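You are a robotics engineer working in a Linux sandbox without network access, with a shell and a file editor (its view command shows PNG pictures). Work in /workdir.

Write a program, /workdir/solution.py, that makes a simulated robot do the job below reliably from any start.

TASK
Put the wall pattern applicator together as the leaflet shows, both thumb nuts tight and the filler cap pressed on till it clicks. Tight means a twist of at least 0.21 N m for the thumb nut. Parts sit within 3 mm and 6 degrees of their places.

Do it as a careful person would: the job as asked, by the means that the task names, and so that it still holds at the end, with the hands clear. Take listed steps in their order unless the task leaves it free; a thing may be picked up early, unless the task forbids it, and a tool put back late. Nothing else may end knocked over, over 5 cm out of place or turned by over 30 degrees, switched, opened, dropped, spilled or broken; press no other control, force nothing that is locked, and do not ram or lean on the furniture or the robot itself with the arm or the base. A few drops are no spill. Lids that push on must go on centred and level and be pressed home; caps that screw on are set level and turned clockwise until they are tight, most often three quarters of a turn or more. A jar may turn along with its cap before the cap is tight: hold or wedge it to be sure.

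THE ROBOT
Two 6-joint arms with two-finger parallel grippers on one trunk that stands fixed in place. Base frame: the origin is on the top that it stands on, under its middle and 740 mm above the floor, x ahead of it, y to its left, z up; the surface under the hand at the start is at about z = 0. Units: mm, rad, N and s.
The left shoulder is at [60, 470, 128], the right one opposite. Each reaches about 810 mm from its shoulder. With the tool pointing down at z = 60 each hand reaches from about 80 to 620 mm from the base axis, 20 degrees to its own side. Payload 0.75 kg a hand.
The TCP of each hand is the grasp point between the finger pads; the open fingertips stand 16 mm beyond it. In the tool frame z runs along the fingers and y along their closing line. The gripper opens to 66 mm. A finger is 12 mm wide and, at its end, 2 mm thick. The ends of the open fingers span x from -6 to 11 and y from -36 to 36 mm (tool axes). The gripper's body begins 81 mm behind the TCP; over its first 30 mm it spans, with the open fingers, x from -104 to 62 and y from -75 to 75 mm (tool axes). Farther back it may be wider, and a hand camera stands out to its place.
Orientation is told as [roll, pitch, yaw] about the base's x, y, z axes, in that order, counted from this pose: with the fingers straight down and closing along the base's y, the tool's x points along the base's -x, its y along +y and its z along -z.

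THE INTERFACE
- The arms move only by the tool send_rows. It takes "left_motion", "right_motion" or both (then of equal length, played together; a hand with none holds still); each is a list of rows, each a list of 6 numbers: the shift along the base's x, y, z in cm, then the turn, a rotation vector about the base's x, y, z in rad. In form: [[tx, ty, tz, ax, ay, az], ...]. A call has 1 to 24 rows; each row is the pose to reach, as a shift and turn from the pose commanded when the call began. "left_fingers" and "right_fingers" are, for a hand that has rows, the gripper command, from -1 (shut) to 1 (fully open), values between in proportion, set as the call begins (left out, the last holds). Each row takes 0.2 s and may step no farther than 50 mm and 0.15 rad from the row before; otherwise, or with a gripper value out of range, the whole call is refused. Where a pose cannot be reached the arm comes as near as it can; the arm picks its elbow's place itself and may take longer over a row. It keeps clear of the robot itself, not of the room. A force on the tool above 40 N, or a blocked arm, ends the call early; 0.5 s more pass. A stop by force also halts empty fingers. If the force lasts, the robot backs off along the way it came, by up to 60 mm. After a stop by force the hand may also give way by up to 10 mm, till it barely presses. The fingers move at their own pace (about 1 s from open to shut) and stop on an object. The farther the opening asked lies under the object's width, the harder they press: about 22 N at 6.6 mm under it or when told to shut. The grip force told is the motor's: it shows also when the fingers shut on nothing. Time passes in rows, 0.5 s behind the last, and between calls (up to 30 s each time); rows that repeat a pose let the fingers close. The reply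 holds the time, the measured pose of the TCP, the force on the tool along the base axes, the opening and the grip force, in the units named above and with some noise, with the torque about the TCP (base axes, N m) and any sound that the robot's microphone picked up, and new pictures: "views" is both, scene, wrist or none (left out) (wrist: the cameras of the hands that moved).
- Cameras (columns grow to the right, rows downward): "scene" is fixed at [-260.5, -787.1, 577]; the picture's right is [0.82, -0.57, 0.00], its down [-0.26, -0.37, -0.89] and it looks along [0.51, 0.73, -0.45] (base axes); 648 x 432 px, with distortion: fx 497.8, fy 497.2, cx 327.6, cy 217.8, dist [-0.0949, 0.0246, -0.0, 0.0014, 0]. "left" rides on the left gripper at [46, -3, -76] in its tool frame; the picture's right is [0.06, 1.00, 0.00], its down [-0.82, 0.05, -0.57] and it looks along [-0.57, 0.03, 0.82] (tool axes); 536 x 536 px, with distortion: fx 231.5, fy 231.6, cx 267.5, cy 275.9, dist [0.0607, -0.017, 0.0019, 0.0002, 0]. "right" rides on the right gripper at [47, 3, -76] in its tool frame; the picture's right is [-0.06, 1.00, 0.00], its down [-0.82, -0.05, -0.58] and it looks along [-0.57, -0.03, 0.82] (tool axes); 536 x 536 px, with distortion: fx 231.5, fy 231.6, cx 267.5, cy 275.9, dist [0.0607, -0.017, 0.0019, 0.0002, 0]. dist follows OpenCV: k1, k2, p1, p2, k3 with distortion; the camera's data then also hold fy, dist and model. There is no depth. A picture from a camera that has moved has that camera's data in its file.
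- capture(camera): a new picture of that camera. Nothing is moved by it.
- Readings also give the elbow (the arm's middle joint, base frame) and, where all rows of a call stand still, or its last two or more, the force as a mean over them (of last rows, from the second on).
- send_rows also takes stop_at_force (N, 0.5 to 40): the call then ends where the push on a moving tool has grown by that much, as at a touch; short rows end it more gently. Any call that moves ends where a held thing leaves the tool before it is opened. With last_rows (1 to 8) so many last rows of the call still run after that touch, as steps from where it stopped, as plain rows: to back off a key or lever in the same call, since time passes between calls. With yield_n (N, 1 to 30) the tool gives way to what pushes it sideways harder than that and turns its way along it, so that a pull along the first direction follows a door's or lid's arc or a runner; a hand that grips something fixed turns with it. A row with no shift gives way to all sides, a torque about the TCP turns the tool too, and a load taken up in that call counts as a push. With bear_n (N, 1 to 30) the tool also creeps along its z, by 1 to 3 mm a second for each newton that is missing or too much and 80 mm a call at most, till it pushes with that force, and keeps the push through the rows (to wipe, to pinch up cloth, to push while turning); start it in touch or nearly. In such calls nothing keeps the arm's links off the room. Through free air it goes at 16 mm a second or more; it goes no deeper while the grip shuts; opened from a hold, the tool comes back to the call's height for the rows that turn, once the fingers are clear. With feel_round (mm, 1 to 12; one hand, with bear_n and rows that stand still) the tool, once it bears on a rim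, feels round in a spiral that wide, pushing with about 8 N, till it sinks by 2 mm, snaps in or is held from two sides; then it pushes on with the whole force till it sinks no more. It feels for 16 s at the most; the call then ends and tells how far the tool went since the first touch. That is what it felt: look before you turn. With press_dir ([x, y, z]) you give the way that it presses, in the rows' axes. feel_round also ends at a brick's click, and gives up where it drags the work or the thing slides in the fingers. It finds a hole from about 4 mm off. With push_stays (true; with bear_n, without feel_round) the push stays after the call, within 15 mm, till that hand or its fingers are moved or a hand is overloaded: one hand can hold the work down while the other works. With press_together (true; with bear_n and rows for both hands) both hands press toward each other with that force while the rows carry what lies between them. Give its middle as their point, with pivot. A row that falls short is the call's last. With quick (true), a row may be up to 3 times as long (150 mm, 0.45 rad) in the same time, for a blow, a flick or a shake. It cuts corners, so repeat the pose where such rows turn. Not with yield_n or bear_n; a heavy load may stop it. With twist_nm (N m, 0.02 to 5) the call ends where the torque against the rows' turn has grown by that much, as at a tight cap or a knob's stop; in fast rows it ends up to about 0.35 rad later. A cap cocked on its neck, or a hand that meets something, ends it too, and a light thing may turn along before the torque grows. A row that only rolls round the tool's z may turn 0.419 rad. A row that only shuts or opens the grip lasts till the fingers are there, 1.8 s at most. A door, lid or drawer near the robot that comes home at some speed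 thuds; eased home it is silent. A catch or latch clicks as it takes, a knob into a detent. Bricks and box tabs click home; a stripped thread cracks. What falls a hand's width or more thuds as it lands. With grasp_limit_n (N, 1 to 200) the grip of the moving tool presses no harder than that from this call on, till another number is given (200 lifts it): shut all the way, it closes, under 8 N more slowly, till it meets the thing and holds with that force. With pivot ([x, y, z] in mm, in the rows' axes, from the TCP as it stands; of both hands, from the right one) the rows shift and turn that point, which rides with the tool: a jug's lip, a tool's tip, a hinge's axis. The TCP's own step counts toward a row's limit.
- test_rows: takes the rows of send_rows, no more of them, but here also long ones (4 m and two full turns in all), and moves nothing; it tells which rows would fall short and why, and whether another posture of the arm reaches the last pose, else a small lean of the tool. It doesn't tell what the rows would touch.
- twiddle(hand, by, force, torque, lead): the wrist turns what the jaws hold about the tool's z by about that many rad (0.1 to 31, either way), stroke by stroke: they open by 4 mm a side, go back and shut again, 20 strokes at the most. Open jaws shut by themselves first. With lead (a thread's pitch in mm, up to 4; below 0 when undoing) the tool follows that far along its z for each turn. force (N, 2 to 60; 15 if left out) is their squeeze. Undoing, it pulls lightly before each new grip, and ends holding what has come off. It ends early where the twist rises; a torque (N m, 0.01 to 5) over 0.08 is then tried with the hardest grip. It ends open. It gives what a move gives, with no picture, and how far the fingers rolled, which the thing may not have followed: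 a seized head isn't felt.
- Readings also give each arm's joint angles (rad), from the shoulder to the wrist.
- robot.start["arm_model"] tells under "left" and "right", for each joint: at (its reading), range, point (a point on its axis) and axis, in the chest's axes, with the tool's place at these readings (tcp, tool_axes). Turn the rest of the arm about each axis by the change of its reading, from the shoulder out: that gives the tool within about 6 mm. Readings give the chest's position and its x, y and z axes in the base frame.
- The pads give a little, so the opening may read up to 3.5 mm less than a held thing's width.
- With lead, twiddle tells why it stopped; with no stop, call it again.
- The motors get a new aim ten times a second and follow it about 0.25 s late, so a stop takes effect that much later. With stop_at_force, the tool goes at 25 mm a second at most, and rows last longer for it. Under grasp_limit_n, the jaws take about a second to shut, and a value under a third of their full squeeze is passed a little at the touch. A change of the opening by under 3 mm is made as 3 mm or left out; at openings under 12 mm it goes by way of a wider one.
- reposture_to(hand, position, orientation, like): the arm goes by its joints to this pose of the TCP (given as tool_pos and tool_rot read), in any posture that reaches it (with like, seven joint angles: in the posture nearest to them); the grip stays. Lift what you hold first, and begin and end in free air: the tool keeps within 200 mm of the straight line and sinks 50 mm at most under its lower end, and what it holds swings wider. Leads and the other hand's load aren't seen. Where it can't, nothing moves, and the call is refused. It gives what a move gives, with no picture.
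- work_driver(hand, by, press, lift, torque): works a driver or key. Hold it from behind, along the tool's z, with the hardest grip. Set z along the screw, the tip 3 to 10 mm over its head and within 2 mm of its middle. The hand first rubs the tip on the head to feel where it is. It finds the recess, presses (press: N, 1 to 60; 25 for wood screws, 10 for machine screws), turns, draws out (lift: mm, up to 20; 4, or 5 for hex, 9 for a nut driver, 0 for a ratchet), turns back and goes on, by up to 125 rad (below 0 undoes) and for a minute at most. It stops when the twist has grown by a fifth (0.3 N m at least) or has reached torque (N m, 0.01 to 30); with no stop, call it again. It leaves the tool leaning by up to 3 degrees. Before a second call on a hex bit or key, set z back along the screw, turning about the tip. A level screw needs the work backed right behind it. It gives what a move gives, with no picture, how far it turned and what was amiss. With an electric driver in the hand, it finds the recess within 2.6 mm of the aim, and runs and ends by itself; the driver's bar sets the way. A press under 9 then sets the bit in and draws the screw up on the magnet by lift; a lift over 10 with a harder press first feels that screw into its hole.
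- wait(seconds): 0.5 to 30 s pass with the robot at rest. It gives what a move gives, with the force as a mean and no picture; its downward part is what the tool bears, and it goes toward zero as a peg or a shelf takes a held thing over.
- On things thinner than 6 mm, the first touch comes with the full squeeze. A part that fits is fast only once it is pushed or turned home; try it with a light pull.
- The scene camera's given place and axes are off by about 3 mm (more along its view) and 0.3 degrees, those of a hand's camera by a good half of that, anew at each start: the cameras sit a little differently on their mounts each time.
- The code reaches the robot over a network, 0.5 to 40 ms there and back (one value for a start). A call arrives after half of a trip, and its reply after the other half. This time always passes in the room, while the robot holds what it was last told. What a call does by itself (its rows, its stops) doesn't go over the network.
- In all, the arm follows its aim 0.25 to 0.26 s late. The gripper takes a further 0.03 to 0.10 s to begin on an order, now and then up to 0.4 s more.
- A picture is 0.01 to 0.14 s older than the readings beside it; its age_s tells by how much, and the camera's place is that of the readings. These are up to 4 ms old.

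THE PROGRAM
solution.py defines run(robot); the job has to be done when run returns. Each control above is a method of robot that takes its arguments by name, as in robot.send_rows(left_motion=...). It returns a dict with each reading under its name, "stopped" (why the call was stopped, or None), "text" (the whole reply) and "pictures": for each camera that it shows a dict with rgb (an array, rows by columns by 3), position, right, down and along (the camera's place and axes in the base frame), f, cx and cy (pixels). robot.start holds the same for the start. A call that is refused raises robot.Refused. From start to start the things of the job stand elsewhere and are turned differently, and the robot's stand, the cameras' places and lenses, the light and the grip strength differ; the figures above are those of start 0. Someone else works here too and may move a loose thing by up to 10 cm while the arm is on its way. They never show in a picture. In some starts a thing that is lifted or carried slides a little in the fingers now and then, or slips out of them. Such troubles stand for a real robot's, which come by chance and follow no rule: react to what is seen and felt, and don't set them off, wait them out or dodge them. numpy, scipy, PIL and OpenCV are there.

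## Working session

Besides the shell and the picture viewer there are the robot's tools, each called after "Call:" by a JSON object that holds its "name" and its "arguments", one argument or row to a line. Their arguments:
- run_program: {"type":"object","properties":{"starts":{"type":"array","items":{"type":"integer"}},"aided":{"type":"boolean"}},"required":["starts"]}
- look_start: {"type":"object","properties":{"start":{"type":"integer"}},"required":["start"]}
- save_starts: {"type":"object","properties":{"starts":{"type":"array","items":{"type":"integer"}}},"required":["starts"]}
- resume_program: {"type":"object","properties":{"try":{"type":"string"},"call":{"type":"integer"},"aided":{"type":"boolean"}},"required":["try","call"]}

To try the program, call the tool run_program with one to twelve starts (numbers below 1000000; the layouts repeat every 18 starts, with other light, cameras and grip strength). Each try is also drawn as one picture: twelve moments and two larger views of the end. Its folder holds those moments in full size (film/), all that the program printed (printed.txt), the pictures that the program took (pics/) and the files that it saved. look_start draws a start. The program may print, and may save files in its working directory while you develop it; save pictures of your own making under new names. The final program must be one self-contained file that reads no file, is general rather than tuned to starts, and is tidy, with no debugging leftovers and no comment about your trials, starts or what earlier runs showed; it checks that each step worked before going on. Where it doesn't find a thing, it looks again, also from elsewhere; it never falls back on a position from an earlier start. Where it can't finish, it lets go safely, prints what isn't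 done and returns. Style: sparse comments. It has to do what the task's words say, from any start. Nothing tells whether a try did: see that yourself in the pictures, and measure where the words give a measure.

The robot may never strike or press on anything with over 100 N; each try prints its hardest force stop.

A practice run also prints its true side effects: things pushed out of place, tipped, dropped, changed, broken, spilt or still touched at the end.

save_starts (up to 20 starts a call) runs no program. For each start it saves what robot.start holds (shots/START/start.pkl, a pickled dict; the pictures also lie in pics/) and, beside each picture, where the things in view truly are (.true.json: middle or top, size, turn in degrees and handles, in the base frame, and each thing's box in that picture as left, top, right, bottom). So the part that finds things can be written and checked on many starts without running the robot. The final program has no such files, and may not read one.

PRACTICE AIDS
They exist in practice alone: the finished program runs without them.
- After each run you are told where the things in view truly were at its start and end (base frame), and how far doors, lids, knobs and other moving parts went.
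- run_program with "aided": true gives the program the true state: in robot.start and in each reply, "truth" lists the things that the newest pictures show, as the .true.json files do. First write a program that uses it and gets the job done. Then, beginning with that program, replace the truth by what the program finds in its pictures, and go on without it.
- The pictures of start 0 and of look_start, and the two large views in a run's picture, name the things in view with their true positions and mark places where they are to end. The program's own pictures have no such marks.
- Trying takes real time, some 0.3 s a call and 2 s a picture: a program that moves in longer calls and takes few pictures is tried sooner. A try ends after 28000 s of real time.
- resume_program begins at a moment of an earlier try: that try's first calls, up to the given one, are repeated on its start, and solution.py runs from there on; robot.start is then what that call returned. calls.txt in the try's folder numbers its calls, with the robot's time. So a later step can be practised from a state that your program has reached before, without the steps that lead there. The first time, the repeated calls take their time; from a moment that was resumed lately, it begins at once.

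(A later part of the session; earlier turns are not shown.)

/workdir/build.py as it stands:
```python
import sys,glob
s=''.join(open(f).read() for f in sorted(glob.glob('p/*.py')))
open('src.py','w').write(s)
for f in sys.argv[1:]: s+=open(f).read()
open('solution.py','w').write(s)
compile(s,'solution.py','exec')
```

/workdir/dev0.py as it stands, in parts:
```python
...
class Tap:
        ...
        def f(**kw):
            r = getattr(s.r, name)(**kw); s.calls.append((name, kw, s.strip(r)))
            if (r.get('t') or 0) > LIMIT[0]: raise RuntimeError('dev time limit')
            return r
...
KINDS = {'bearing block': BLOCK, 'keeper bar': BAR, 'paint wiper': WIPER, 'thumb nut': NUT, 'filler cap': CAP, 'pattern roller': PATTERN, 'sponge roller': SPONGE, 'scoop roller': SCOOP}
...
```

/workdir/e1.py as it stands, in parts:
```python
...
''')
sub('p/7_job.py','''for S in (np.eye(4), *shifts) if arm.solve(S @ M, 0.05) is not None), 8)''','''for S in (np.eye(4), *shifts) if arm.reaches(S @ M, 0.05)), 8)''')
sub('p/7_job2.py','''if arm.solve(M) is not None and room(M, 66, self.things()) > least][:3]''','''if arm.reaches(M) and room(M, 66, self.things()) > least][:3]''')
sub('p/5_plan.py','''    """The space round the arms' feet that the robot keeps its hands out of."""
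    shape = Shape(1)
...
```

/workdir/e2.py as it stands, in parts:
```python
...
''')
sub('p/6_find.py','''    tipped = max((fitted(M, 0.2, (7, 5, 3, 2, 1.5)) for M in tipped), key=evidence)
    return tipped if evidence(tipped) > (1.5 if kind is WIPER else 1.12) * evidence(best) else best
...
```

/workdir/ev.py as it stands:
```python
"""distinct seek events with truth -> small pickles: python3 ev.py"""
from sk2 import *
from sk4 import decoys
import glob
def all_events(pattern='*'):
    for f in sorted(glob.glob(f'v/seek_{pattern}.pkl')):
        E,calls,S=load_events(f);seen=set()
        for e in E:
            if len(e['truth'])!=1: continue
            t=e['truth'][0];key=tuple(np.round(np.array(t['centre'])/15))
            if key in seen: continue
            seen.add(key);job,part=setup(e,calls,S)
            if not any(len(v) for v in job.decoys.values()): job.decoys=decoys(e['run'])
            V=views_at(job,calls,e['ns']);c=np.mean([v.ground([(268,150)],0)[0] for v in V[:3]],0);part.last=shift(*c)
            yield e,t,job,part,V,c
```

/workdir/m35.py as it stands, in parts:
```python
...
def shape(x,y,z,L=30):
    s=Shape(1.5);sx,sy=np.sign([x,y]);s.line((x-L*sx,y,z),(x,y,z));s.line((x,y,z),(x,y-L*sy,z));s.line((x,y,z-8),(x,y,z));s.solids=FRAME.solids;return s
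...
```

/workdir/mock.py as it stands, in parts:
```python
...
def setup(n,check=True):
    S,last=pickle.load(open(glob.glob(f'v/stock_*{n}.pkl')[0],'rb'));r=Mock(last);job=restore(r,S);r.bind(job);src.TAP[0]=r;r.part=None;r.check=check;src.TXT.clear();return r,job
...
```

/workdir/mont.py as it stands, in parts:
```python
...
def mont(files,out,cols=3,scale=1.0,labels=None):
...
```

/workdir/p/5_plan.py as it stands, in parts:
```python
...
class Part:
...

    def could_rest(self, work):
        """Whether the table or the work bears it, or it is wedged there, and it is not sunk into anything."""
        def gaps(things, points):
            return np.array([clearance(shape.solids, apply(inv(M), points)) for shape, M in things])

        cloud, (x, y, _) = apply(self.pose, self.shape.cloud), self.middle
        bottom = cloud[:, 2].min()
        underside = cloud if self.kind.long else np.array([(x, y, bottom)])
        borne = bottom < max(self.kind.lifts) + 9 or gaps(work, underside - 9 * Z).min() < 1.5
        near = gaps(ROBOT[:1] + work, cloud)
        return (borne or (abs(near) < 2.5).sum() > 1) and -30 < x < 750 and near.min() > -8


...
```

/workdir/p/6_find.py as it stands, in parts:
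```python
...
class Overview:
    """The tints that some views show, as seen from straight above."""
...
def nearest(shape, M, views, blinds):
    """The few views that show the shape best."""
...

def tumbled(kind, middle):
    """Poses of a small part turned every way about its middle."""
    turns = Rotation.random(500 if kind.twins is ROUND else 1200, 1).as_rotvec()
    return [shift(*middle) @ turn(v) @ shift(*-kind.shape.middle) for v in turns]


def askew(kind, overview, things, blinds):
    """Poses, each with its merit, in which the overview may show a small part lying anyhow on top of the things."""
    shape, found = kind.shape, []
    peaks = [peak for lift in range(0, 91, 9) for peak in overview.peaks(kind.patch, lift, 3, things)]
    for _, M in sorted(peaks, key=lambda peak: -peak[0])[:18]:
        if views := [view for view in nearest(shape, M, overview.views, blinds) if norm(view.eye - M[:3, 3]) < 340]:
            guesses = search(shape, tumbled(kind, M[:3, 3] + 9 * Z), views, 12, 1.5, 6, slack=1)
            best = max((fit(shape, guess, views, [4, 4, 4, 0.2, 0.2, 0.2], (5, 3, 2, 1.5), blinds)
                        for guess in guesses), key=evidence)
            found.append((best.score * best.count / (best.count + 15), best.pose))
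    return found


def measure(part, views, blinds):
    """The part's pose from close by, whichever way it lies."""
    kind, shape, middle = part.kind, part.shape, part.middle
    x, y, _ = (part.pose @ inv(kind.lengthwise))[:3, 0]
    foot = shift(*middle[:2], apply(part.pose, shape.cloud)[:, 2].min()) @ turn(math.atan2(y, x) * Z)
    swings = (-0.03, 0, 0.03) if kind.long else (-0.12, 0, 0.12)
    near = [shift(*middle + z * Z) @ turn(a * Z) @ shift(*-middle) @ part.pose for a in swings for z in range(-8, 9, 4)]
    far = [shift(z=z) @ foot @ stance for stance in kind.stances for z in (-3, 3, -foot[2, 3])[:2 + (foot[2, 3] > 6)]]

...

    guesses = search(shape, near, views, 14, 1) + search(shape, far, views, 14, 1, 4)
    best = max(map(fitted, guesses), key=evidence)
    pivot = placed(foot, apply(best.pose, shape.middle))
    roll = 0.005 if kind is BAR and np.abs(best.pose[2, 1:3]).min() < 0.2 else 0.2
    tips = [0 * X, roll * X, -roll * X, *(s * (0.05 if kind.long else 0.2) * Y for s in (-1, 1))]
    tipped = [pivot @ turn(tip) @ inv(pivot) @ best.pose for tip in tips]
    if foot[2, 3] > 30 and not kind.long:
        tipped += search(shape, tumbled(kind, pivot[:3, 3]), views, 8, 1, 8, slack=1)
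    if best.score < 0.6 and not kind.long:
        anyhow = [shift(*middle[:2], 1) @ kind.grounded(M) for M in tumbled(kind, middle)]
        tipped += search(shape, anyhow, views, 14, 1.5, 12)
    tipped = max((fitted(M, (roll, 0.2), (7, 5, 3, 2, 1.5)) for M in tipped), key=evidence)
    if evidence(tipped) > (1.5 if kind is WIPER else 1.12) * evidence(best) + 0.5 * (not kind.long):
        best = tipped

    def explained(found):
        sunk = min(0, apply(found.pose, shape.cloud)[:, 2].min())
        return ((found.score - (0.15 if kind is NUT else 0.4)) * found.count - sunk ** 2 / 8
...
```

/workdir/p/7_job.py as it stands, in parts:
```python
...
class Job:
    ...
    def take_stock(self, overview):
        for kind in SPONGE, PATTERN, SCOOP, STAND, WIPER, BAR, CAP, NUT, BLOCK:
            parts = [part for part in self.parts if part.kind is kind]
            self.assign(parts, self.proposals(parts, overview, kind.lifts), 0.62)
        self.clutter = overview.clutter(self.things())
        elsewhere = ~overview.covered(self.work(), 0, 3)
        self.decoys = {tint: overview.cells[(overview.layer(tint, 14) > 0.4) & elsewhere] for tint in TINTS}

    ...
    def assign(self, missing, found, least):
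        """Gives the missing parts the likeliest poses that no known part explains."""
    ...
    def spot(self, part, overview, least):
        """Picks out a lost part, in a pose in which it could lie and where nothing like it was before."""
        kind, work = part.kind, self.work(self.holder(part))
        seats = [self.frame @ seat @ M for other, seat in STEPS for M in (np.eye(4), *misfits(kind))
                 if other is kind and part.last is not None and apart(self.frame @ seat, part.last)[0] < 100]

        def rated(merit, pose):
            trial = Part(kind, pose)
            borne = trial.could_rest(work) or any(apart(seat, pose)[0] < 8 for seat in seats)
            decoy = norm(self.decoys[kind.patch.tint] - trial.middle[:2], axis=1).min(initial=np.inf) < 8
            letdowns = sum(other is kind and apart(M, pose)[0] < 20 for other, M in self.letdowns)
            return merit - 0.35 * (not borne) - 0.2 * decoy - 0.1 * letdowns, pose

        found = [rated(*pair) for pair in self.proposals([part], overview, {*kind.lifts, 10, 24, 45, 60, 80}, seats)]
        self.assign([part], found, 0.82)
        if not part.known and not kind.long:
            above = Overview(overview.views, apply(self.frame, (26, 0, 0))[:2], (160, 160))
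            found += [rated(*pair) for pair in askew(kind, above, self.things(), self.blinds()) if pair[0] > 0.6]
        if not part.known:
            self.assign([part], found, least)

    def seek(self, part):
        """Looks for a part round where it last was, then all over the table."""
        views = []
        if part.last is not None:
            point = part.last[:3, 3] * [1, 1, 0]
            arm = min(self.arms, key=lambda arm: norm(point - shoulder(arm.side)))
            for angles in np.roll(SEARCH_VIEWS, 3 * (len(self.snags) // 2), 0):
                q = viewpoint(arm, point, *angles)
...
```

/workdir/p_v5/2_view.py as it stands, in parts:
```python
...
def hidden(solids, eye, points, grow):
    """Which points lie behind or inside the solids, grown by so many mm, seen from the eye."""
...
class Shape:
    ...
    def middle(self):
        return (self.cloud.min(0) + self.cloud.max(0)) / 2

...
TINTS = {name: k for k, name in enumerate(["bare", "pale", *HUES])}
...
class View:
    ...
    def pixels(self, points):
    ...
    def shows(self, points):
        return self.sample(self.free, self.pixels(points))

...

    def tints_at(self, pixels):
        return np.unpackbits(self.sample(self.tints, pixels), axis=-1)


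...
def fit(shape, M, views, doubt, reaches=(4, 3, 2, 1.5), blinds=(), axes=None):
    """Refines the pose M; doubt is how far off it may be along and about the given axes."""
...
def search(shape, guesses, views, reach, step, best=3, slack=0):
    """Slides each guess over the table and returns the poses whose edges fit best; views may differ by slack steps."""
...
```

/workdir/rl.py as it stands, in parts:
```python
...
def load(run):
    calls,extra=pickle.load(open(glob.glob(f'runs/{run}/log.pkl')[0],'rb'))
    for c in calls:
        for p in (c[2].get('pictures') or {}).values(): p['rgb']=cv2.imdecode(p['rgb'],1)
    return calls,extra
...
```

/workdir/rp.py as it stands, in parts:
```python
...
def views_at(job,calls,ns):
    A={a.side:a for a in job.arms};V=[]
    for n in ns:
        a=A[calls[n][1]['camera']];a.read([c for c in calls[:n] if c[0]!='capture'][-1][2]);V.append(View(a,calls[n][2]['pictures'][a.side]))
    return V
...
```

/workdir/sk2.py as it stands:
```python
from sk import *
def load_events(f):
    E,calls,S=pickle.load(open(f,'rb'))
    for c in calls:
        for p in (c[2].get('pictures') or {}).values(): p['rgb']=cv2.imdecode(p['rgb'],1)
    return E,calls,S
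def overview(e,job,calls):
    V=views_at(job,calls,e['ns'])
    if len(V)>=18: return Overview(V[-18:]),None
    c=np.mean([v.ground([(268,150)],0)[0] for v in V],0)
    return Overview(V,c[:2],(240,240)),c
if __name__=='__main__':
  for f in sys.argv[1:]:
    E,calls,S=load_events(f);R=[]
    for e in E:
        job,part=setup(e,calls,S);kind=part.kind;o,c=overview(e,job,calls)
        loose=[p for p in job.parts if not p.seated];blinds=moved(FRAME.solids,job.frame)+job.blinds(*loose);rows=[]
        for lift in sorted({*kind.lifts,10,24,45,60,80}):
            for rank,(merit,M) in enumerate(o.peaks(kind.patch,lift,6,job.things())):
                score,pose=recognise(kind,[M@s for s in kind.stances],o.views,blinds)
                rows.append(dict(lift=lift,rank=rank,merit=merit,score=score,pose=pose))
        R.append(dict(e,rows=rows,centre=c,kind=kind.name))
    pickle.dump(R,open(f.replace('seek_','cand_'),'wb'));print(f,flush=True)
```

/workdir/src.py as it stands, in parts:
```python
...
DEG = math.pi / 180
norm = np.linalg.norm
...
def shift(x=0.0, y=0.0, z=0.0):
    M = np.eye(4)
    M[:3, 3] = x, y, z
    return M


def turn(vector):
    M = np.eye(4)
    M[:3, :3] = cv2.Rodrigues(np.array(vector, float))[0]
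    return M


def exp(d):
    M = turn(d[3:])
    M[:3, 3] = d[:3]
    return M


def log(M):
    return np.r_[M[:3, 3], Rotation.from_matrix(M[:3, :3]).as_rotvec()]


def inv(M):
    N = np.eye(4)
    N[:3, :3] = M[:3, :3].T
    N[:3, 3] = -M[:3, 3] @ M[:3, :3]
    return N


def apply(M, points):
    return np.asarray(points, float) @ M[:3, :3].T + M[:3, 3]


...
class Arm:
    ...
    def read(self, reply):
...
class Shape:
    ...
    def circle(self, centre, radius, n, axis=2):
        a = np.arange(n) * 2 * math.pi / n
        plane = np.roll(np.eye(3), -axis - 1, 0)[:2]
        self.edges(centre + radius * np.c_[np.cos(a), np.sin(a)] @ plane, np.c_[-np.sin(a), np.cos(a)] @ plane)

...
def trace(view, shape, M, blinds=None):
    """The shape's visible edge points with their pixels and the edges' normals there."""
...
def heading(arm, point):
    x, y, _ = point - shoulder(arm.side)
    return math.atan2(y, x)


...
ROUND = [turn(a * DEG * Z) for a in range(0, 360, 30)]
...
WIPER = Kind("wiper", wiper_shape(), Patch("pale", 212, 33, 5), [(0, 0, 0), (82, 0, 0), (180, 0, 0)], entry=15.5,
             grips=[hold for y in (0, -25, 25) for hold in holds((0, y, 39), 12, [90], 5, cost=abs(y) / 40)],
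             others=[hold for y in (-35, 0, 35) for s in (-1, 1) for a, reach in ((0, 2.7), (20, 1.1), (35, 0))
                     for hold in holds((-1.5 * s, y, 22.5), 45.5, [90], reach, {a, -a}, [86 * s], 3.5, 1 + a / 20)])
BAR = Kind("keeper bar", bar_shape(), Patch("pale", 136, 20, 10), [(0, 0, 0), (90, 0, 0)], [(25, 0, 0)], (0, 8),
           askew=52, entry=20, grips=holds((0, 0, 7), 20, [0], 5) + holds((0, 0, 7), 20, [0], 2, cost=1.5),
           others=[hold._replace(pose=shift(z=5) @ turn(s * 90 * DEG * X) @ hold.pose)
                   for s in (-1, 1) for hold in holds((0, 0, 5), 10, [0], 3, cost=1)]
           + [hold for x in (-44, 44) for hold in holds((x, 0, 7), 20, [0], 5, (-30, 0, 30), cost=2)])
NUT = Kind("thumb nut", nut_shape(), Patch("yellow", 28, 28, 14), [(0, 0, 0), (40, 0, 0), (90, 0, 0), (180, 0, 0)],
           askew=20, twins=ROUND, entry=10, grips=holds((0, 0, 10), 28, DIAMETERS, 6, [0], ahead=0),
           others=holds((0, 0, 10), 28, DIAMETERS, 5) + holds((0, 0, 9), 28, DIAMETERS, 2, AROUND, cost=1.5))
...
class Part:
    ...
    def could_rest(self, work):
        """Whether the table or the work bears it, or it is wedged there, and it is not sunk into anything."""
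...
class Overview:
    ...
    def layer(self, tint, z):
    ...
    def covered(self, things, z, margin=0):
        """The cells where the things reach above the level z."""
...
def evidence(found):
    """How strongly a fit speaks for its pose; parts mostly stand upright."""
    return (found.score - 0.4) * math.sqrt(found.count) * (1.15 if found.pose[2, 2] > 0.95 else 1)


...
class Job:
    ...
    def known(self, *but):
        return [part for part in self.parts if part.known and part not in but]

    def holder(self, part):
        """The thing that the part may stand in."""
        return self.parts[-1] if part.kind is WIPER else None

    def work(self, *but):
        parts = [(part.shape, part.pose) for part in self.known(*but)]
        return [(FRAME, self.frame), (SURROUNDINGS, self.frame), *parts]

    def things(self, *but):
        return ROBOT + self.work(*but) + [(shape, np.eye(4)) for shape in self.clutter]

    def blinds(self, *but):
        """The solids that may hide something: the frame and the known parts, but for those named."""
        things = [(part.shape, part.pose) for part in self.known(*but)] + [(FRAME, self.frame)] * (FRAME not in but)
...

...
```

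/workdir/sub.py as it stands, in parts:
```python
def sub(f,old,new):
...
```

```bash
cd /workdir && rm -rf p_v6 && cp -r p p_v6 && cat sub.py && python3 - <<'E'
from sub import sub
sub('p/2_view.py','''    def tints_at(self, pixels):
''','''    def without(self, parts):
        """This view with no tints where the parts are."""
        view, mask = copy.copy(self), np.zeros((self.size, self.size), np.uint8)
        for part in parts:
            for corners in part.shape.bulks:
                if self.shows(points := apply(part.pose, corners)).any():
                    cv2.fillConvexPoly(mask, cv2.convexHull(self.pixels(points).astype(np.int32)), 1)
        view.tints = self.tints * (cv2.dilate(mask, np.ones((5, 5))) == 0)[..., None]
        return view

    def tints_at(self, pixels):
''')
sub('p/6_find.py','''def tumbled(kind, middle):
    """Poses of a small part turned every way about its middle."""
    turns = Rotation.random(500 if kind.twins is ROUND else 1200, 1).as_rotvec()
    return [shift(*middle) @ turn(v) @ shift(*-kind.shape.middle) for v in turns]
''','''def tumbled(kind, M):
    """Poses of a part turned every way about its middle at M; a long one keeps about to that heading."""
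    if kind.long:
        angles = itertools.product((-3, 0, 3), range(-28, 29, 4), range(0, {BAR: 180, WIPER: 360}.get(kind, 1), 20))
        turns = [turn(a * DEG * Z) @ turn(b * DEG * Y) @ turn(c * DEG * X) @ kind.lengthwise for a, b, c in angles]
    else:
        turns = map(turn, Rotation.random(500 if kind.twins is ROUND else 1200, 1).as_rotvec())
    return [M @ R @ shift(*-kind.shape.middle) for R in turns]
''')
sub('p/6_find.py','''    """Poses, each with its merit, in which the overview may show a small part lying anyhow on top of the things."""''','''    """Poses, each with its merit, in which the overview may show a part lying anyhow on top of the things."""''')
sub('p/6_find.py','''    for _, M in sorted(peaks, key=lambda peak: -peak[0])[:18]:
''','''    for merit, M in sorted(peaks, key=lambda peak: -peak[0])[:18]:
''')
sub('p/6_find.py','''tumbled(kind, M[:3, 3] + 9 * Z), views''','''tumbled(kind, shift(z=0.7 * kind.patch.level) @ M), views''')
sub('p/6_find.py','''            found.append((best.score * best.count / (best.count + 15), best.pose))''','''            found.append((best.score * best.count / (best.count + 15), best.pose, merit))''')
sub('p/6_find.py','''tumbled(kind, pivot[:3, 3])''','''tumbled(kind, pivot)''')
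sub('p/6_find.py','''for M in tumbled(kind, middle)]''','''for M in tumbled(kind, foot)]''')
E
python3 build.py dev0.py dev1.py && cat > x7.py <<'E'
from ev import *
import sys
def fill(k,M,V,blinds):
    pts=apply(M,k.shape.middle+0.75*(k.shape.cloud-k.shape.middle))[::3];a=b=0
    for v in V:
        ok=v.shows(pts)&~hidden(blinds,v.eye,pts,0);a+=v.tints_at(v.pixels(pts))[ok,TINTS[k.patch.tint]].sum();b+=ok.sum()
    return a/max(b,1)
for e,t,job,part,V,c in all_events(sys.argv[1]):
    k=part.kind
    if t['centre'][2]<20 and not k.long: continue
    V=V[:3];T=np.array(t['centre']);blinds=job.blinds();t0=time.time()
    same=[p for p in job.known() if p.kind.patch.tint==k.patch.tint]
    W=[v.without(same) for v in V]
    o=Overview(W,c[:2],(240,240)) if k.long else Overview(W,apply(job.frame,(26,0,0))[:2],(160,160))
    F=askew(k,o,job.things(),blinds)
    def ok(M): m=apply(M,k.shape.middle);return norm((m-T)[:2])<(15 if k.long else 10) and abs(m[2]-T[2])<7
    def d(f): return '%.2f p%.2f f%.2f %s'%(f[0],f[2],fill(k,f[1],V,blinds),'' if Part(k,f[1]).could_rest(job.work(job.holder(part))) else 'air')
    good=sorted([f for f in F if ok(f[1])],key=lambda f:-f[0]);bad=sorted([f for f in F if norm((apply(f[1],k.shape.middle)-T))>25],key=lambda f:-f[0])
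    print(e['run'][:3],e['run'][-4:],k.name[:7],T.astype(int),t['tilt'],'| good',[d(f) for f in good[:1]],'| bad',[d(f) for f in bad[:2]],'%.0fs'%(time.time()-t0),flush=True)
E
(OMP_NUM_THREADS=1 python3 x7.py '04*' > /tmp/a.txt 2>&1 & OMP_NUM_THREADS=1 python3 x7.py '0[23]*' > /tmp/b.txt 2>&1; wait); cat /tmp/a.txt /tmp/b.txt | tail -50
```

```text
def sub(f,old,new):
    s=open(f).read();assert s.count(old)==1,(s.count(old),old);open(f,'w').write(s.replace(old,new))
042 3009 thumb n [294  95  87] 48 | good [] | bad ['0.61 p0.27 f0.00 air', '0.52 p0.33 f0.26 air'] 10s
042 3012 wiper [349  46  57] 14 | good [] | bad ['0.61 p0.33 f0.81 air', '0.39 p0.32 f0.82 air'] 10s
042 3012 thumb n [287  44  85] 38 | good [] | bad ['0.52 p0.50 f0.34 air', '0.52 p0.71 f0.70 air'] 11s
042 3013 thumb n [243 125  85] 143 | good [] | bad ['0.61 p0.39 f0.00 air', '0.56 p0.22 f0.64 air'] 10s
042 3013 filler  [295 124  86] 39 | good ['0.81 p0.40 f0.99 '] | bad ['0.76 p0.07 f0.07 air', '0.66 p0.06 f0.11 air'] 7s
042 3014 pattern [381 311  56] 50 | good ['0.61 p0.44 f0.98 '] | bad ['0.34 p0.34 f0.89 ', '0.33 p0.39 f0.90 '] 10s
042 3014 thumb n [306 168  80] 15 | good [] | bad ['0.73 p0.23 f0.22 air', '0.53 p0.22 f0.41 air'] 12s
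042 3015 thumb n [337 -25  88] 134 | good ['0.56 p0.43 f0.94 '] | bad ['0.64 p0.31 f0.28 air', '0.56 p0.32 f0.00 air'] 17s
042 3015 filler  [ 242 -125   86] 144 | good ['0.84 p0.37 f1.00 '] | bad ['0.84 p0.11 f0.04 ', '0.55 p0.11 f0.00 air'] 6s
042 3016 thumb n [345 120  85] 128 | good [] | bad ['0.55 p0.40 f0.32 air', '0.42 p0.27 f0.38 air'] 16s
042 3019 filler  [381  55  91] 28 | good ['0.84 p0.50 f1.00 '] | bad ['0.66 p0.21 f0.32 ', '0.65 p0.14 f0.05 air'] 10s
042 3022 thumb n [341 206  85] 7 | good [] | bad ['0.57 p0.29 f0.24 air', '0.57 p0.27 f0.62 air'] 12s
029 t235 wiper [ 561 -295    5] 81 | good ['0.72 p0.84 f0.78 '] | bad ['0.35 p0.44 f0.37 air', '0.26 p0.33 f0.44 '] 21s
029 t235 keeper  [152 142   5] 180 | good ['0.86 p0.91 f0.87 '] | bad ['0.64 p0.43 f0.92 air', '0.62 p0.39 f0.92 air'] 7s
029 t239 wiper [ 461 -210   28] 4 | good [] | bad [] 3s
029 t240 wiper [ 563 -170    5] 81 | good ['0.82 p0.56 f0.50 '] | bad ['0.38 p0.43 f0.38 ', '0.36 p0.39 f0.45 air'] 21s
029 t240 wiper [354  31  71] 5 | good [] | bad ['0.61 p0.33 f0.79 air', '0.51 p0.22 f0.93 air'] 7s
029 t242 keeper  [ 79 121   5] 0 | good ['0.72 p0.75 f0.90 '] | bad ['0.38 p0.38 f0.33 air', '0.37 p0.39 f0.32 air'] 13s
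029 t243 keeper  [  83 -144    5] 0 | good ['0.91 p0.91 f0.88 '] | bad ['0.71 p0.32 f1.00 air', '0.37 p0.34 f0.46 air'] 10s
032 t249 pattern [350 374  40] 81 | good ['0.58 p0.49 f0.97 '] | bad ['0.39 p0.38 f0.91 ', '0.35 p0.34 f0.89 '] 11s
032 t249 pattern [262  99  54] 22 | good ['0.56 p0.48 f0.97 '] | bad ['0.33 p0.23 f0.47 ', '0.33 p0.28 f0.86 '] 10s
032 t249 keeper  [189 -30   5] 0 | good ['0.87 p0.77 f0.87 '] | bad ['0.47 p0.42 f0.76 ', '0.43 p0.32 f0.38 air'] 7s
032 t249 keeper  [ 374 -427    5] 180 | good ['0.79 p0.97 f0.89 '] | bad ['0.30 p0.37 f0.45 air'] 7s
032 t254 bearing [ 367 -127   57] 0 | good ['0.58 p0.51 f0.94 air'] | bad ['0.76 p0.42 f0.14 air', '0.54 p0.36 f0.66 air'] 19s
032 t260 bearing [371 119  24] 0 | good [] | bad ['0.71 p0.43 f0.84 air', '0.68 p0.43 f0.36 air'] 8s
032 t260 keeper  [131 -25   5] 0 | good ['0.77 p0.85 f0.78 '] | bad ['0.44 p0.58 f0.66 ', '0.41 p0.49 f0.62 '] 8s
032 t260 filler  [426  13  68] 20 | good ['0.80 p0.59 f0.98 '] | bad ['0.83 p0.16 f0.00 ', '0.83 p0.07 f0.31 air'] 14s
032 t261 keeper  [ 328 -230   13] 95 | good ['0.86 p0.42 f0.92 '] | bad [] 8s
032 t261 keeper  [ 240 -164   81] 59 | good [] | bad [] 3s
```

```bash
cd /workdir && cat > x8.py <<'E'
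from ev import *
ims=[]
for e,t,job,part,V,c in all_events('042_start30[01][2396]'):
    k=part.kind
    if k is not NUT: continue
    V=V[:3];T=np.array(t['centre'])
    same=[p for p in job.known() if p.kind.patch.tint==k.patch.tint]
    W=[v.without(same) for v in V]
    o=Overview(W,apply(job.frame,(26,0,0))[:2],(160,160))
    for w in W:
        im=w.rgb[:,:,::-1].copy();m=np.unpackbits(w.tints,axis=-1)[...,TINTS['yellow']]>0;im[m]=(255,0,255);ims.append(cv2.resize(im,(400,400)))
    L=cv2.resize((o.layer('yellow',86)*255).astype('u1'),(400,400),interpolation=0);L=cv2.cvtColor(L,cv2.COLOR_GRAY2BGR)
    cv2.circle(L,tuple(((T[:2]-o.cells[0,0])/3*400/o.cells.shape[0]).astype(int)[::-1].tolist()),20,(0,0,255));ims.append(L)
mont(ims,'v/a.png',4,.9)
E
python3 x8.py 2>&1 | tail
```

```text
(no output)
```

View /workdir/v/a.png

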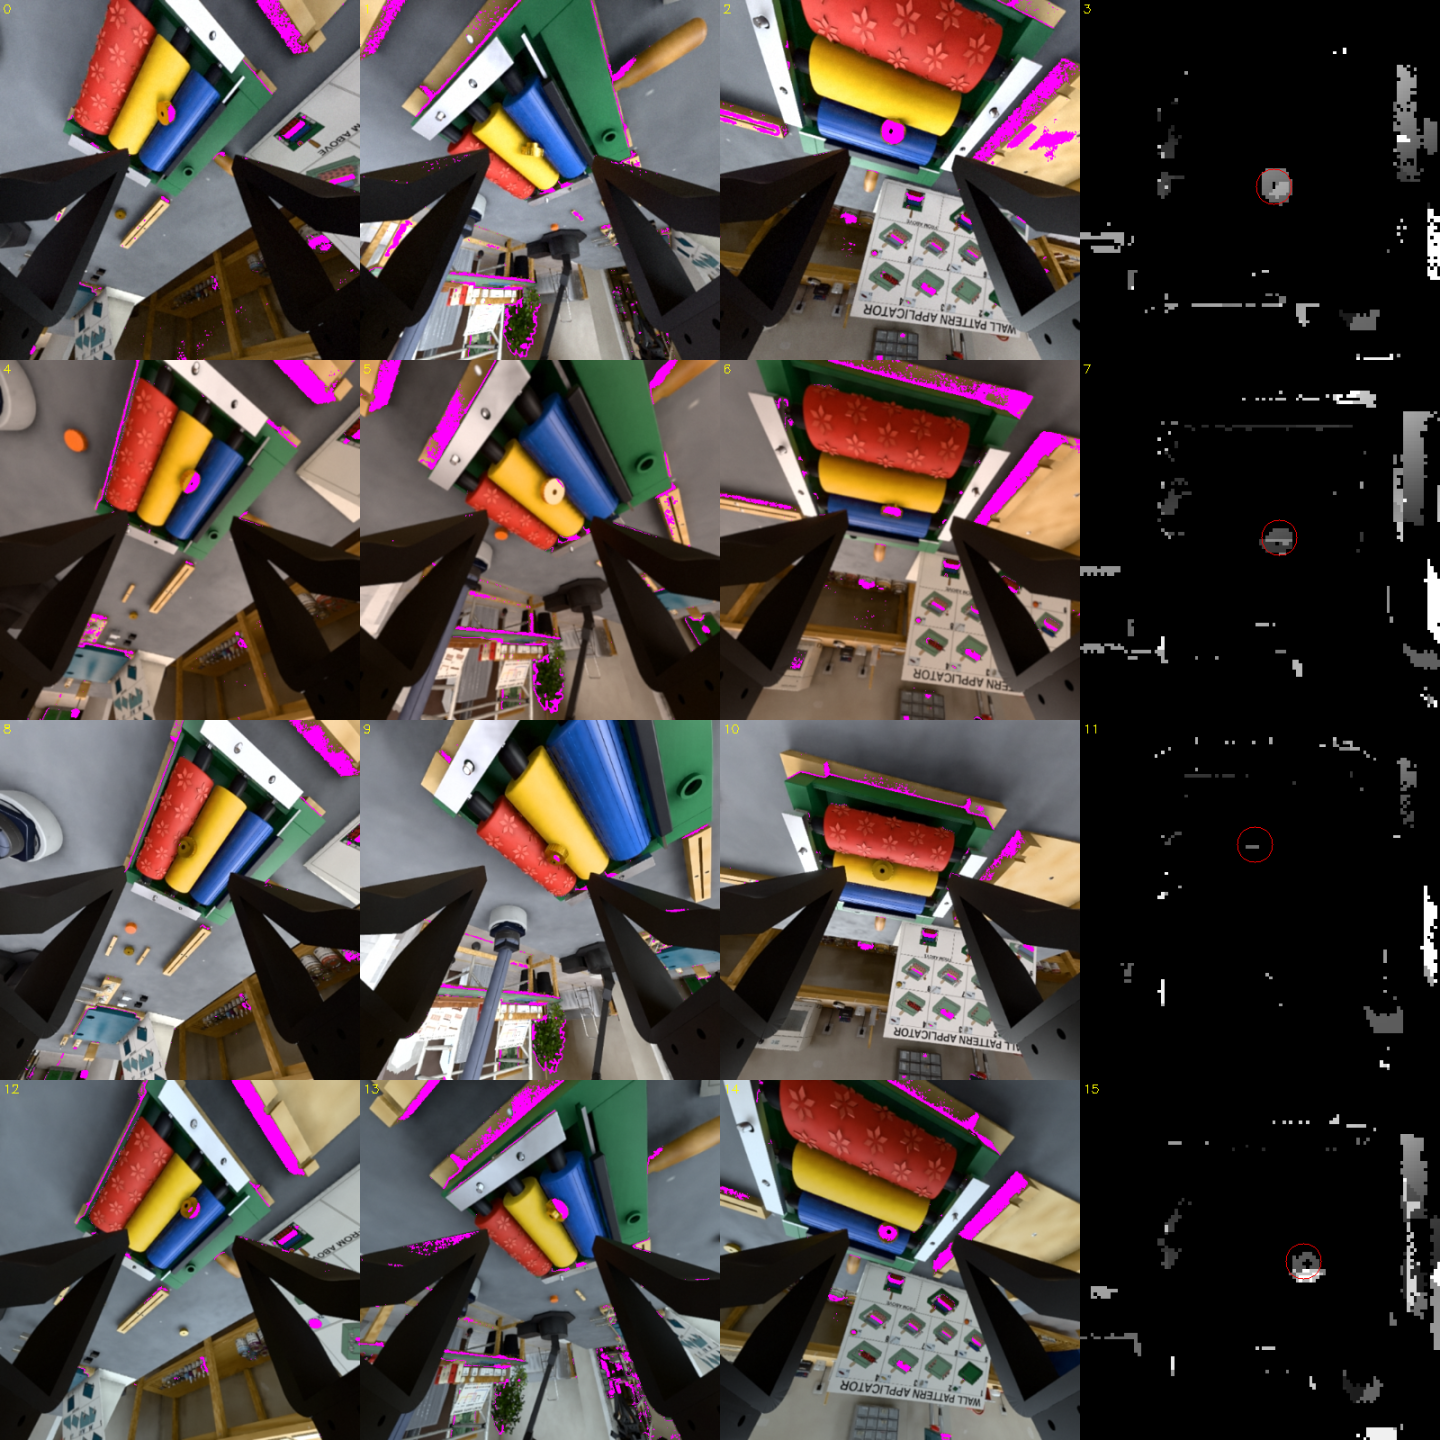

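```bash
cd /workdir && cp p_v6/2_view.py p/2_view.py && python3 - <<'E'
import re
from sub import sub
s=open('p/6_find.py').read()
a=s.index('def askew(');b=s.index('def measure(')
s=s[:a]+'''def tinted(kind, M, views, blinds):
    """How much of what shows of a part at this pose has its tint."""
    points = apply(M, 0.25 * kind.shape.middle + 0.75 * kind.shape.cloud[::3])
    tints = np.concatenate([view.tints_at(view.pixels(points))[view.shows(points) & ~hidden(blinds, view.eye, points, 0)]
                            for view in views])
    return tints[:, TINTS[kind.patch.tint]].sum() / (len(tints) + 1)


def askew(kind, places, views, blinds):
    """Poses, each with its merit, in which the views may show a part lying anyhow at one of the places."""
    shape, found = kind.shape, []
    for M in places:
        if near := [view for view in nearest(shape, M, views, blinds) if norm(view.eye - M[:3, 3]) < 340]:
            guesses = search(shape, tumbled(kind, shift(z=0.7 * kind.patch.level) @ M), near, 12, 1.5, 6, slack=1)
            best = max((fit(shape, guess, near, [4, 4, 4, 0.2, 0.2, 0.2], (5, 3, 2, 1.5), blinds)
                        for guess in guesses), key=evidence)
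            merit = best.score * best.count / (best.count + 15) * min(1, 1.4 * tinted(kind, best.pose, near, blinds))
            found.append((merit + 0.18, best.pose))
    return found


'''+s[b:]
open('p/6_find.py','w').write(s)
sub('p/7_job.py','''        if not part.known and not kind.long:
            above = Overview(overview.views, apply(self.frame, (26, 0, 0))[:2], (160, 160))
            found += [rated(*pair) for pair in askew(kind, above, self.things(), self.blinds()) if pair[0] > 0.6]
        if not part.known:
            self.assign([part], found, least)
''','''        if not part.known:
            above = overview if kind.long else Overview(overview.views, apply(self.frame, 26 * X)[:2], (160, 160))
            peaks = [peak for lift in range(0, 91, 9) for peak in above.peaks(kind.patch, lift, 6, self.things())]
            places = [M for _, M in sorted(peaks, key=lambda peak: -peak[0])
                      if kind.long or Part(kind, M).could_rest(work)][:14]
            if kind is NUT:  # between the rollers its tint does not stand out
                places += [self.frame @ shift(x, y, 76) for x in (-26, 26) for y in range(-80, 81, 20)]
            found += [rated(*pair) for pair in askew(kind, places, overview.views, self.blinds()) if pair[0] > 0.68]
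            self.assign([part], found, least)
''')
E
python3 build.py dev0.py dev1.py && cat > x9.py <<'E'
from ev import *
import sys
for e,t,job,part,V,c in all_events(sys.argv[1]):
    k=part.kind;t0=time.time();T=np.array(t['centre'])
    job.spot(part,Overview(V[:3] if len(V)<18 else V[:-18] or V,c[:2],(240,240)),.68);g=''
    if not part.known and len(V)>=18: job.spot(part,Overview(V),.55);g='G'
    def ok(M): m=apply(M,k.shape.middle);return norm((m-T)[:2])<(25 if k.long else 15) and abs(m[2]-T[2])<12
    good=[m for m,M in job.found if ok(M)];bad=[(round(m,2),apply(M,k.shape.middle).astype(int)) for m,M in job.found if not ok(M) and not any(map(Part(k,M).meets,job.known(part)))]
    print('ok  ' if part.known and ok(part.pose) else 'BAD ' if part.known else 'NONE',e['run'][:3],e['run'][-4:],e['n'],g,k.name[:7],T.astype(int),t['tilt'],'%.2f'%max(good,default=0),'%.2f'%bad[0][0] if bad else '',bad[0][1] if bad else '','%.0fs'%(time.time()-t0),flush=True)
E
(OMP_NUM_THREADS=1 python3 x9.py '04*' > /tmp/a.txt 2>&1 & OMP_NUM_THREADS=1 timeout 570 python3 x9.py '0[23]*' > /tmp/b.txt 2>&1; wait); cat /tmp/a.txt; grep -c ^ok /tmp/b.txt; grep -v ^ok /tmp/b.txt | tail -30
```

```text
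ok   042 3009 700  thumb n [294  95  87] 48 0.93 0.87 [404  19  18] 35s
ok   042 3012 289  bearing [ 291 -246   13] 0 0.81 0.47 [  57 -206   16] 8s
ok   042 3012 551 G wiper [349  46  57] 14 0.63 0.60 [404 646   4] 42s
BAD  042 3012 860  thumb n [287  44  85] 38 0.70 0.75 [168 105   8] 38s
ok   042 3013 600  thumb n [243 125  85] 143 0.75 0.54 [396 309  14] 40s
ok   042 3013 1405  filler  [295 124  86] 39 0.99 0.26 [241 124  87] 5s
ok   042 3014 401  pattern [381 311  56] 50 0.79 0.43 [391 308  42] 14s
ok   042 3014 1173  thumb n [306 168  80] 15 0.83 0.53 [545 338  55] 37s
ok   042 3014 1354  filler  [ 139 -157    8] 0 1.08 0.14 [ 144 -156   31] 2s
BAD  042 3015 581  thumb n [337 -25  88] 134 0.74 0.76 [405  -1   9] 34s
ok   042 3015 1028  thumb n [ 231 -452    8] 180 0.81 0.47 [ 267 -205   10] 8s
ok   042 3015 1086  thumb n [ 86 195   8] 180 0.89 0.51 [303  63  10] 7s
ok   042 3015 1275  filler  [ 242 -125   86] 144 1.02 0.22 [421 -82  74] 8s
ok   042 3016 86  bearing [121 116  13] 0 0.95 0.54 [ 121 -156   17] 7s
ok   042 3016 226  bearing [177  64   7] 90 0.96 0.61 [265 -22  56] 7s
NONE 042 3016 737 G thumb n [345 120  85] 128 0.00 0.45 [ 255 -325   14] 81s
ok   042 3019 783  filler  [381  55  91] 28 1.02 0.20 [533 321  74] 8s
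ok   042 3022 84  bearing [179 142  13] 0 0.85 0.52 [404 397  13] 5s
ok   042 3022 723  thumb n [341 206  85] 7 0.87 0.76 [221 249  18] 39s
53
BAD  029 t241 246  bearing [136 -78  12] 90 0.73 0.74 [ 35 -70  22] 8s
NONE 032 t260 96  bearing [371 119  24] 0 0.55 0.62 [  86 -218   33] 11s
```

```bash
cd /workdir && python3 - <<'E'
from sub import sub
sub('p/6_find.py','''            merit = best.score * best.count / (best.count + 15) * min(1, 1.4 * tinted(kind, best.pose, near, blinds))
            found.append((merit + 0.18, best.pose))
''','''            tint = min(1, 0.3 + 1.4 * tinted(kind, best.pose, near, blinds))
            found.append((0.18 + tint * best.score * best.count / (best.count + 15), best.pose))
''')
sub('p/5_plan.py','''    def could_rest(self, work):
        """Whether the table or the work bears it, or it is wedged there, and it is not sunk into anything."""''','''    def could_rest(self, work, sunk=8):
        """Whether the table or the work bears it, or it is wedged there, sunk into nothing by over so many mm."""''')
sub('p/5_plan.py','near.min() > -8','near.min() > -sunk')
sub('p/7_job.py','''        def rated(merit, pose):
            trial = Part(kind, pose)
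            borne = trial.could_rest(work) or''','''        def rated(merit, pose, sunk=8):
            trial = Part(kind, pose)
            borne = trial.could_rest(work, sunk) or''')
sub('p/7_job.py','''            found += [rated(*pair) for pair in askew(kind, places, overview.views, self.blinds()) if pair[0] > 0.68]
''','''            found += [rated(merit, pose, 8 if kind.long else 3.5)
                      for merit, pose in askew(kind, places, overview.views, self.blinds()) if merit > 0.68]
''')
E
python3 build.py dev0.py dev1.py; (OMP_NUM_THREADS=1 python3 x9.py '042_start30[01][0-39]' > /tmp/a.txt 2>&1 & OMP_NUM_THREADS=1 python3 x9.py '042_start30[12][24-6]' > /tmp/b.txt 2>&1; wait); cat /tmp/a.txt /tmp/b.txt | grep -E "thumb|filler|wiper"
```

```text
ok   042 3009 700  thumb n [294  95  87] 48 0.93 0.52 [404  19  18] 45s
ok   042 3012 551 G wiper [349  46  57] 14 0.63 0.60 [404 646   4] 49s
ok   042 3012 860  thumb n [287  44  85] 38 0.81 0.77 [168 105   8] 42s
ok   042 3013 600  thumb n [243 125  85] 143 0.82 0.54 [396 309  14] 38s
ok   042 3013 1405  filler  [295 124  86] 39 0.99 0.26 [241 124  87] 5s
ok   042 3019 783  filler  [381  55  91] 28 1.02 0.20 [533 321  74] 8s
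ok   042 3012 551 G wiper [349  46  57] 14 0.63 0.60 [404 646   4] 52s
ok   042 3012 860  thumb n [287  44  85] 38 0.81 0.77 [168 105   8] 45s
ok   042 3014 1173  thumb n [306 168  80] 15 0.84 0.53 [545 338  55] 35s
ok   042 3014 1354  filler  [ 139 -157    8] 0 1.08 0.14 [ 144 -156   31] 2s
BAD  042 3015 581  thumb n [337 -25  88] 134 0.74 0.76 [405  -1   9] 32s
ok   042 3015 1028  thumb n [ 231 -452    8] 180 0.81 0.81 [ 352 -198    9] 8s
ok   042 3015 1086  thumb n [ 86 195   8] 180 0.89 0.51 [303  63  10] 7s
ok   042 3015 1275  filler  [ 242 -125   86] 144 1.02 0.22 [421 -82  74] 8s
ok   042 3016 737  thumb n [345 120  85] 128 0.79 0.60 [542 339  55] 35s
ok   042 3022 723  thumb n [341 206  85] 7 0.87 0.76 [221 249  18] 34s
```

```bash
cd /workdir && python3 - <<'E'
from sub import sub
sub('p/7_job.py','''        elsewhere = ~overview.covered(self.work(), 0, 3)
''','''        elsewhere = ~overview.covered([(part.shape, part.pose) for part in self.known()], 0, 3)
''')
E
python3 build.py dev0.py dev1.py; cat > me.py <<'E'
"""sight events of odd-lying parts -> v/sight_<run>.pkl"""
from rp import *
import sys,glob,re
for d in sorted(glob.glob(sys.argv[1])):
    run=os.path.basename(d)
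    if not os.path.exists(d+'/log.pkl'): continue
    calls,(LOG,S)=load(run);step=0;E=[];prev=0
    L=[l for l in open(d+'/log.txt').read().split('\n') if l[:1].isdigit()]
    for i,l in enumerate(L):
        w=l.split();n=int(w[0])
        if w[1]=='STEP': step=int(w[2])
        if w[1]=='plan': prev=n
        if w[1]=='pick':
            e=[x for x in LOG if x[0]==n and x[1]=='pick'][0];delta=np.array(re.search(r'\[(.*)\]',l)[1].split(),float)/[1,1,1,57.3,57.3,57.3]
            prior=e[7]@inv(exp(delta));k={x.name:x for x in KINDS.values()}[e[2]];ns=[j for j in range(prev+1,n+1) if calls[j][0]=='capture']
            T=[t for j in ns for t in calls[j][2].get('truth',[]) if KINDS.get(t['name']) is k]
            t=min(T,key=lambda t:norm(t['centre']-apply(prior,k.shape.middle)),default=None)
            dist=norm(t['centre']-apply(prior,k.shape.middle)) if t else 99
            tr=t if dist<35 else None
            odd=tr is None or (tr['centre'][2]>20 and k not in (*ROLLERS,WIPER)) or (k in ROLLERS and abs(tr['centre'][2]-40)>3) or (k is WIPER and tr['centre'][2]>32) or (k not in ROLLERS and k is not WIPER and tr['tilt']>10)
            if odd: E.append(dict(run=run,n=n,step=step,ns=ns,prior=prior,kind=k.name,truth=tr,line=l,pose=e[7]))
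    need=set(k for e in E for k in e['ns'])
    light=[(c[0],c[1] if c[0]=='capture' else {},{k:v for k,v in c[2].items() if k!='truth' and(k!='pictures' or i in need or i==0)}) for i,c in enumerate(calls)]
    for c in light:
        for p in (c[2].get('pictures') or {}).values(): p['rgb']=cv2.imencode('.png',p['rgb'])[1]
    if E: pickle.dump((E,light,S),open(f'v/sight_{run}.pkl','wb'))
    print(run[4:],len(E),sum(e['truth'] is not None for e in E),end='; ',flush=True)
E
(python3 me.py 'runs/042_*' > /tmp/a.txt 2>&1; python3 me.py 'runs/034_*' >> /tmp/a.txt 2>&1) & (python3 me.py 'runs/03[12]_*' > /tmp/b.txt 2>&1;  python3 me.py 'runs/029_*' >> /tmp/b.txt 2>&1); wait; tail -5 /tmp/a.txt /tmp/b.txt
```

```text
tail: option used in invalid context -- 5
```

```bash
cd /workdir && cat > me2.py <<'E'
from sk2 import *
import glob,sys
KN={x.name:x for x in KINDS.values()}
def sights(pattern):
    for f in sorted(glob.glob(f'v/sight_{pattern}.pkl')):
        E,calls,S=load_events(f)
        for e in E:
            job,part=setup(e,calls,S);part.pose=e['prior'];part.known=True
            if part.kind.name!=e['kind']: continue
            yield e,e['truth'],job,part,views_at(job,calls,e['ns'])
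def judge(job,part,V):
    blinds=job.blinds(part);found=measure(part,V,blinds)
    sc=[fit(part.shape,found.pose,[v],[.7]*3+[.01]*3,(3,2,1.5),blinds).score for v in V]
    return found,sc,tinted(part.kind,found.pose,V,blinds)
if __name__=='__main__':
    for e,t,job,part,V in sights(sys.argv[1]):
        k=part.kind;f,sc,ti=judge(job,part,V);m=apply(f.pose,k.shape.middle);tilt=math.acos(f.pose[2,2])/DEG
        acc=not(min(sc)<.4 or np.mean(sc)<(.5 if k is NUT else .55))
        if t:
            good=norm(m-t['centre'])<(12 if m[2]<40 else 8) and (k in ROLLERS or abs(tilt-t['tilt'])<9 or k is BAR and abs(180-tilt-t['tilt'])<9)
            tag='ok' if good and acc else 'REJECTED' if good else 'WRONG' if acc else 'lost'
        else: tag='FALSE' if acc else 'none'
        print(tag,e['run'][:3],e['run'][-4:],e['n'],k.name[:7],m.astype(int),'%.0f'%tilt,*([np.array(t['centre']).astype(int),t['tilt']] if t else []),np.array(sc),f.count,'t%.2f'%ti,flush=True)
E
(OMP_NUM_THREADS=1 timeout 560 python3 me2.py '04*' > /tmp/a.txt 2>&1 & OMP_NUM_THREADS=1 timeout 560 python3 me2.py '0[23]*' > /tmp/b.txt 2>&1; wait); cat /tmp/a.txt /tmp/b.txt | awk '{print $1}' | sort | uniq -c;  cat /tmp/a.txt /tmp/b.txt | grep -v -E "^(ok|none)" | grep -v 3017 | head -90
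```

```text
     19 FALSE
      4 WRONG
      3 lost
     24 none
     31 ok
FALSE 042 3009 753 thumb n [410 -20  13] 117 [0.7  0.67] 137 t0.33
lost 042 3012 556 wiper [334  40  22] 0 [349  46  57] 14 [0.   0.98] 41 t0.00
FALSE 042 3012 865 thumb n [165 131  17] 74 [0.71 0.63] 186 t0.99
FALSE 042 3012 1238 thumb n [227 428  37] 92 [0.42 0.69] 178 t0.42
FALSE 042 3012 1348 thumb n [ 360 -107   15] 91 [0.69 0.41] 190 t0.20
FALSE 042 3012 1353 thumb n [ 352 -104    9] 52 [0.61 0.68] 147 t0.61
FALSE 042 3013 957 thumb n [352   0   7] 58 [0.55 0.57] 138 t0.16
FALSE 042 3013 1014 thumb n [282  52  13] 90 [0.71 0.62] 11 t0.00
FALSE 042 3013 1067 thumb n [525 579  14] 118 [0.83] 82 t0.00
WRONG 042 3013 1122 thumb n [239 234  76] 0 [239 237  88] 0 [1.  0.5] 12 t0.00
lost 042 3013 1140 thumb n [244 231  80] 40 [239 237  88] 0 [0.5 0. ] 7 t0.00
FALSE 042 3013 1322 thumb n [403 -99  16] 96 [0.64 0.66] 65 t0.00
lost 042 3014 594 pattern [388 309  44] 18 [381 311  56] 50 [0.52 0.39] 176 t0.99
WRONG 042 3015 747 thumb n [332 -25  83] 17 [337 -25  88] 134 [0.75 0.61] 119 t0.84
WRONG 042 3015 761 thumb n [329 -26  81] 0 [337 -25  88] 134 [0.54 0.48] 93 t0.90
WRONG 042 3015 1313 filler  [167 188  16] 83 [173 188  14] 97 [0.77 0.88] 166 t0.90
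FALSE 042 3016 837 thumb n [ 257 -263    0] 98 [0.58 0.76] 181 t0.06
FALSE 042 3016 858 thumb n [ 257 -262   -2] 99 [0.53 0.52] 179 t0.12
FALSE 042 3016 877 thumb n [ 257 -267    0] 101 [0.72 0.74] 152 t0.18
```

```bash
cd /workdir && cat /tmp/a.txt /tmp/b.txt | grep ^ok | awk '{printf "%s %s | ", $5, $NF}'; cat > x10.py <<'E'
from me2 import *
ims=[]
for e,t,job,part,V in sights('042_start3015'):
    if e['n'] not in (747,754,761,885): continue
    k=part.kind;blinds=job.blinds(part);f,sc,ti=judge(job,part,V);T=np.array(t['centre'])+[-4.9,-1.2,.5]
    G=[M for M in tumbled(k,shift(*T)) if abs(math.acos(M[2,2])/DEG-134)<15]
    b=max((fit(k.shape,g,V,[4,4,4,.2,.2,.2],(5,3,2,1.5),blinds) for g in search(k.shape,G,V,6,1,8,slack=1)),key=evidence)
    print(e['n'],f.score,f.count,evidence(f),'true',b.score,b.count,evidence(b),math.acos(b.pose[2,2])/DEG,apply(b.pose,k.shape.middle))
    for v in V:
        c=v.pixels(T);sc=3;A=np.array([[sc,0,150-c[0]*sc],[0,sc,150-c[1]*sc]])
        im=cv2.warpAffine((255*(v.rgb[:,:,::-1]/255)**.7).astype('u1'),A,(300,300),flags=cv2.INTER_CUBIC)
        for M,col in (f.pose,(0,0,255)),(b.pose,(0,255,0)):
            for q in trace(v,k.shape,M,blinds)[1]*sc+A[:,2]: cv2.circle(im,tuple(np.round(q*16).astype(int)),22,col,-1,cv2.LINE_AA,4)
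        ims.append(im)
mont(ims,'v/a.png',4,1.2)
E
python3 x10.py 2>&1 | tail
```

```text
wiper t0.01 | wiper t0.01 | thumb t0.51 | wiper t0.01 | wiper t0.03 | filler t0.99 | wiper t0.04 | thumb t0.91 | wiper t0.00 | thumb t0.81 | thumb t0.79 | thumb t0.99 | thumb t0.96 | thumb t0.94 | thumb t0.98 | thumb t0.94 | thumb t0.93 | thumb t0.88 | thumb t0.96 | filler t0.99 | filler t0.94 | filler t0.98 | bearing t0.97 | bearing t0.89 | bearing t0.94 | wiper t0.00 | wiper t0.01 | filler t0.99 | wiper t0.02 | wiper t0.01 | thumb t0.92 | 747 0.680672268907563 119 3.5210389270853595 true 0.6736842105263158 190 3.77247650057206 141.86322952619537 [332.77 -26.17  90.08]
754 0.7158469945355191 183 4.272698946117431 true 0.7049180327868853 183 4.124854691926516 139.58828140560962 [332.24 -25.65  89.16]
761 0.5053763440860215 93 1.1686445599611888 true 0.5636363636363636 165 2.1019471492361115 139.09878921774387 [332.23 -26.27  89.24]
885 0.7010869565217391 184 4.08414218549065 true 0.7351351351351352 185 4.558330656981608 135.62358046230136 [331.67 -25.47  88.02]
```

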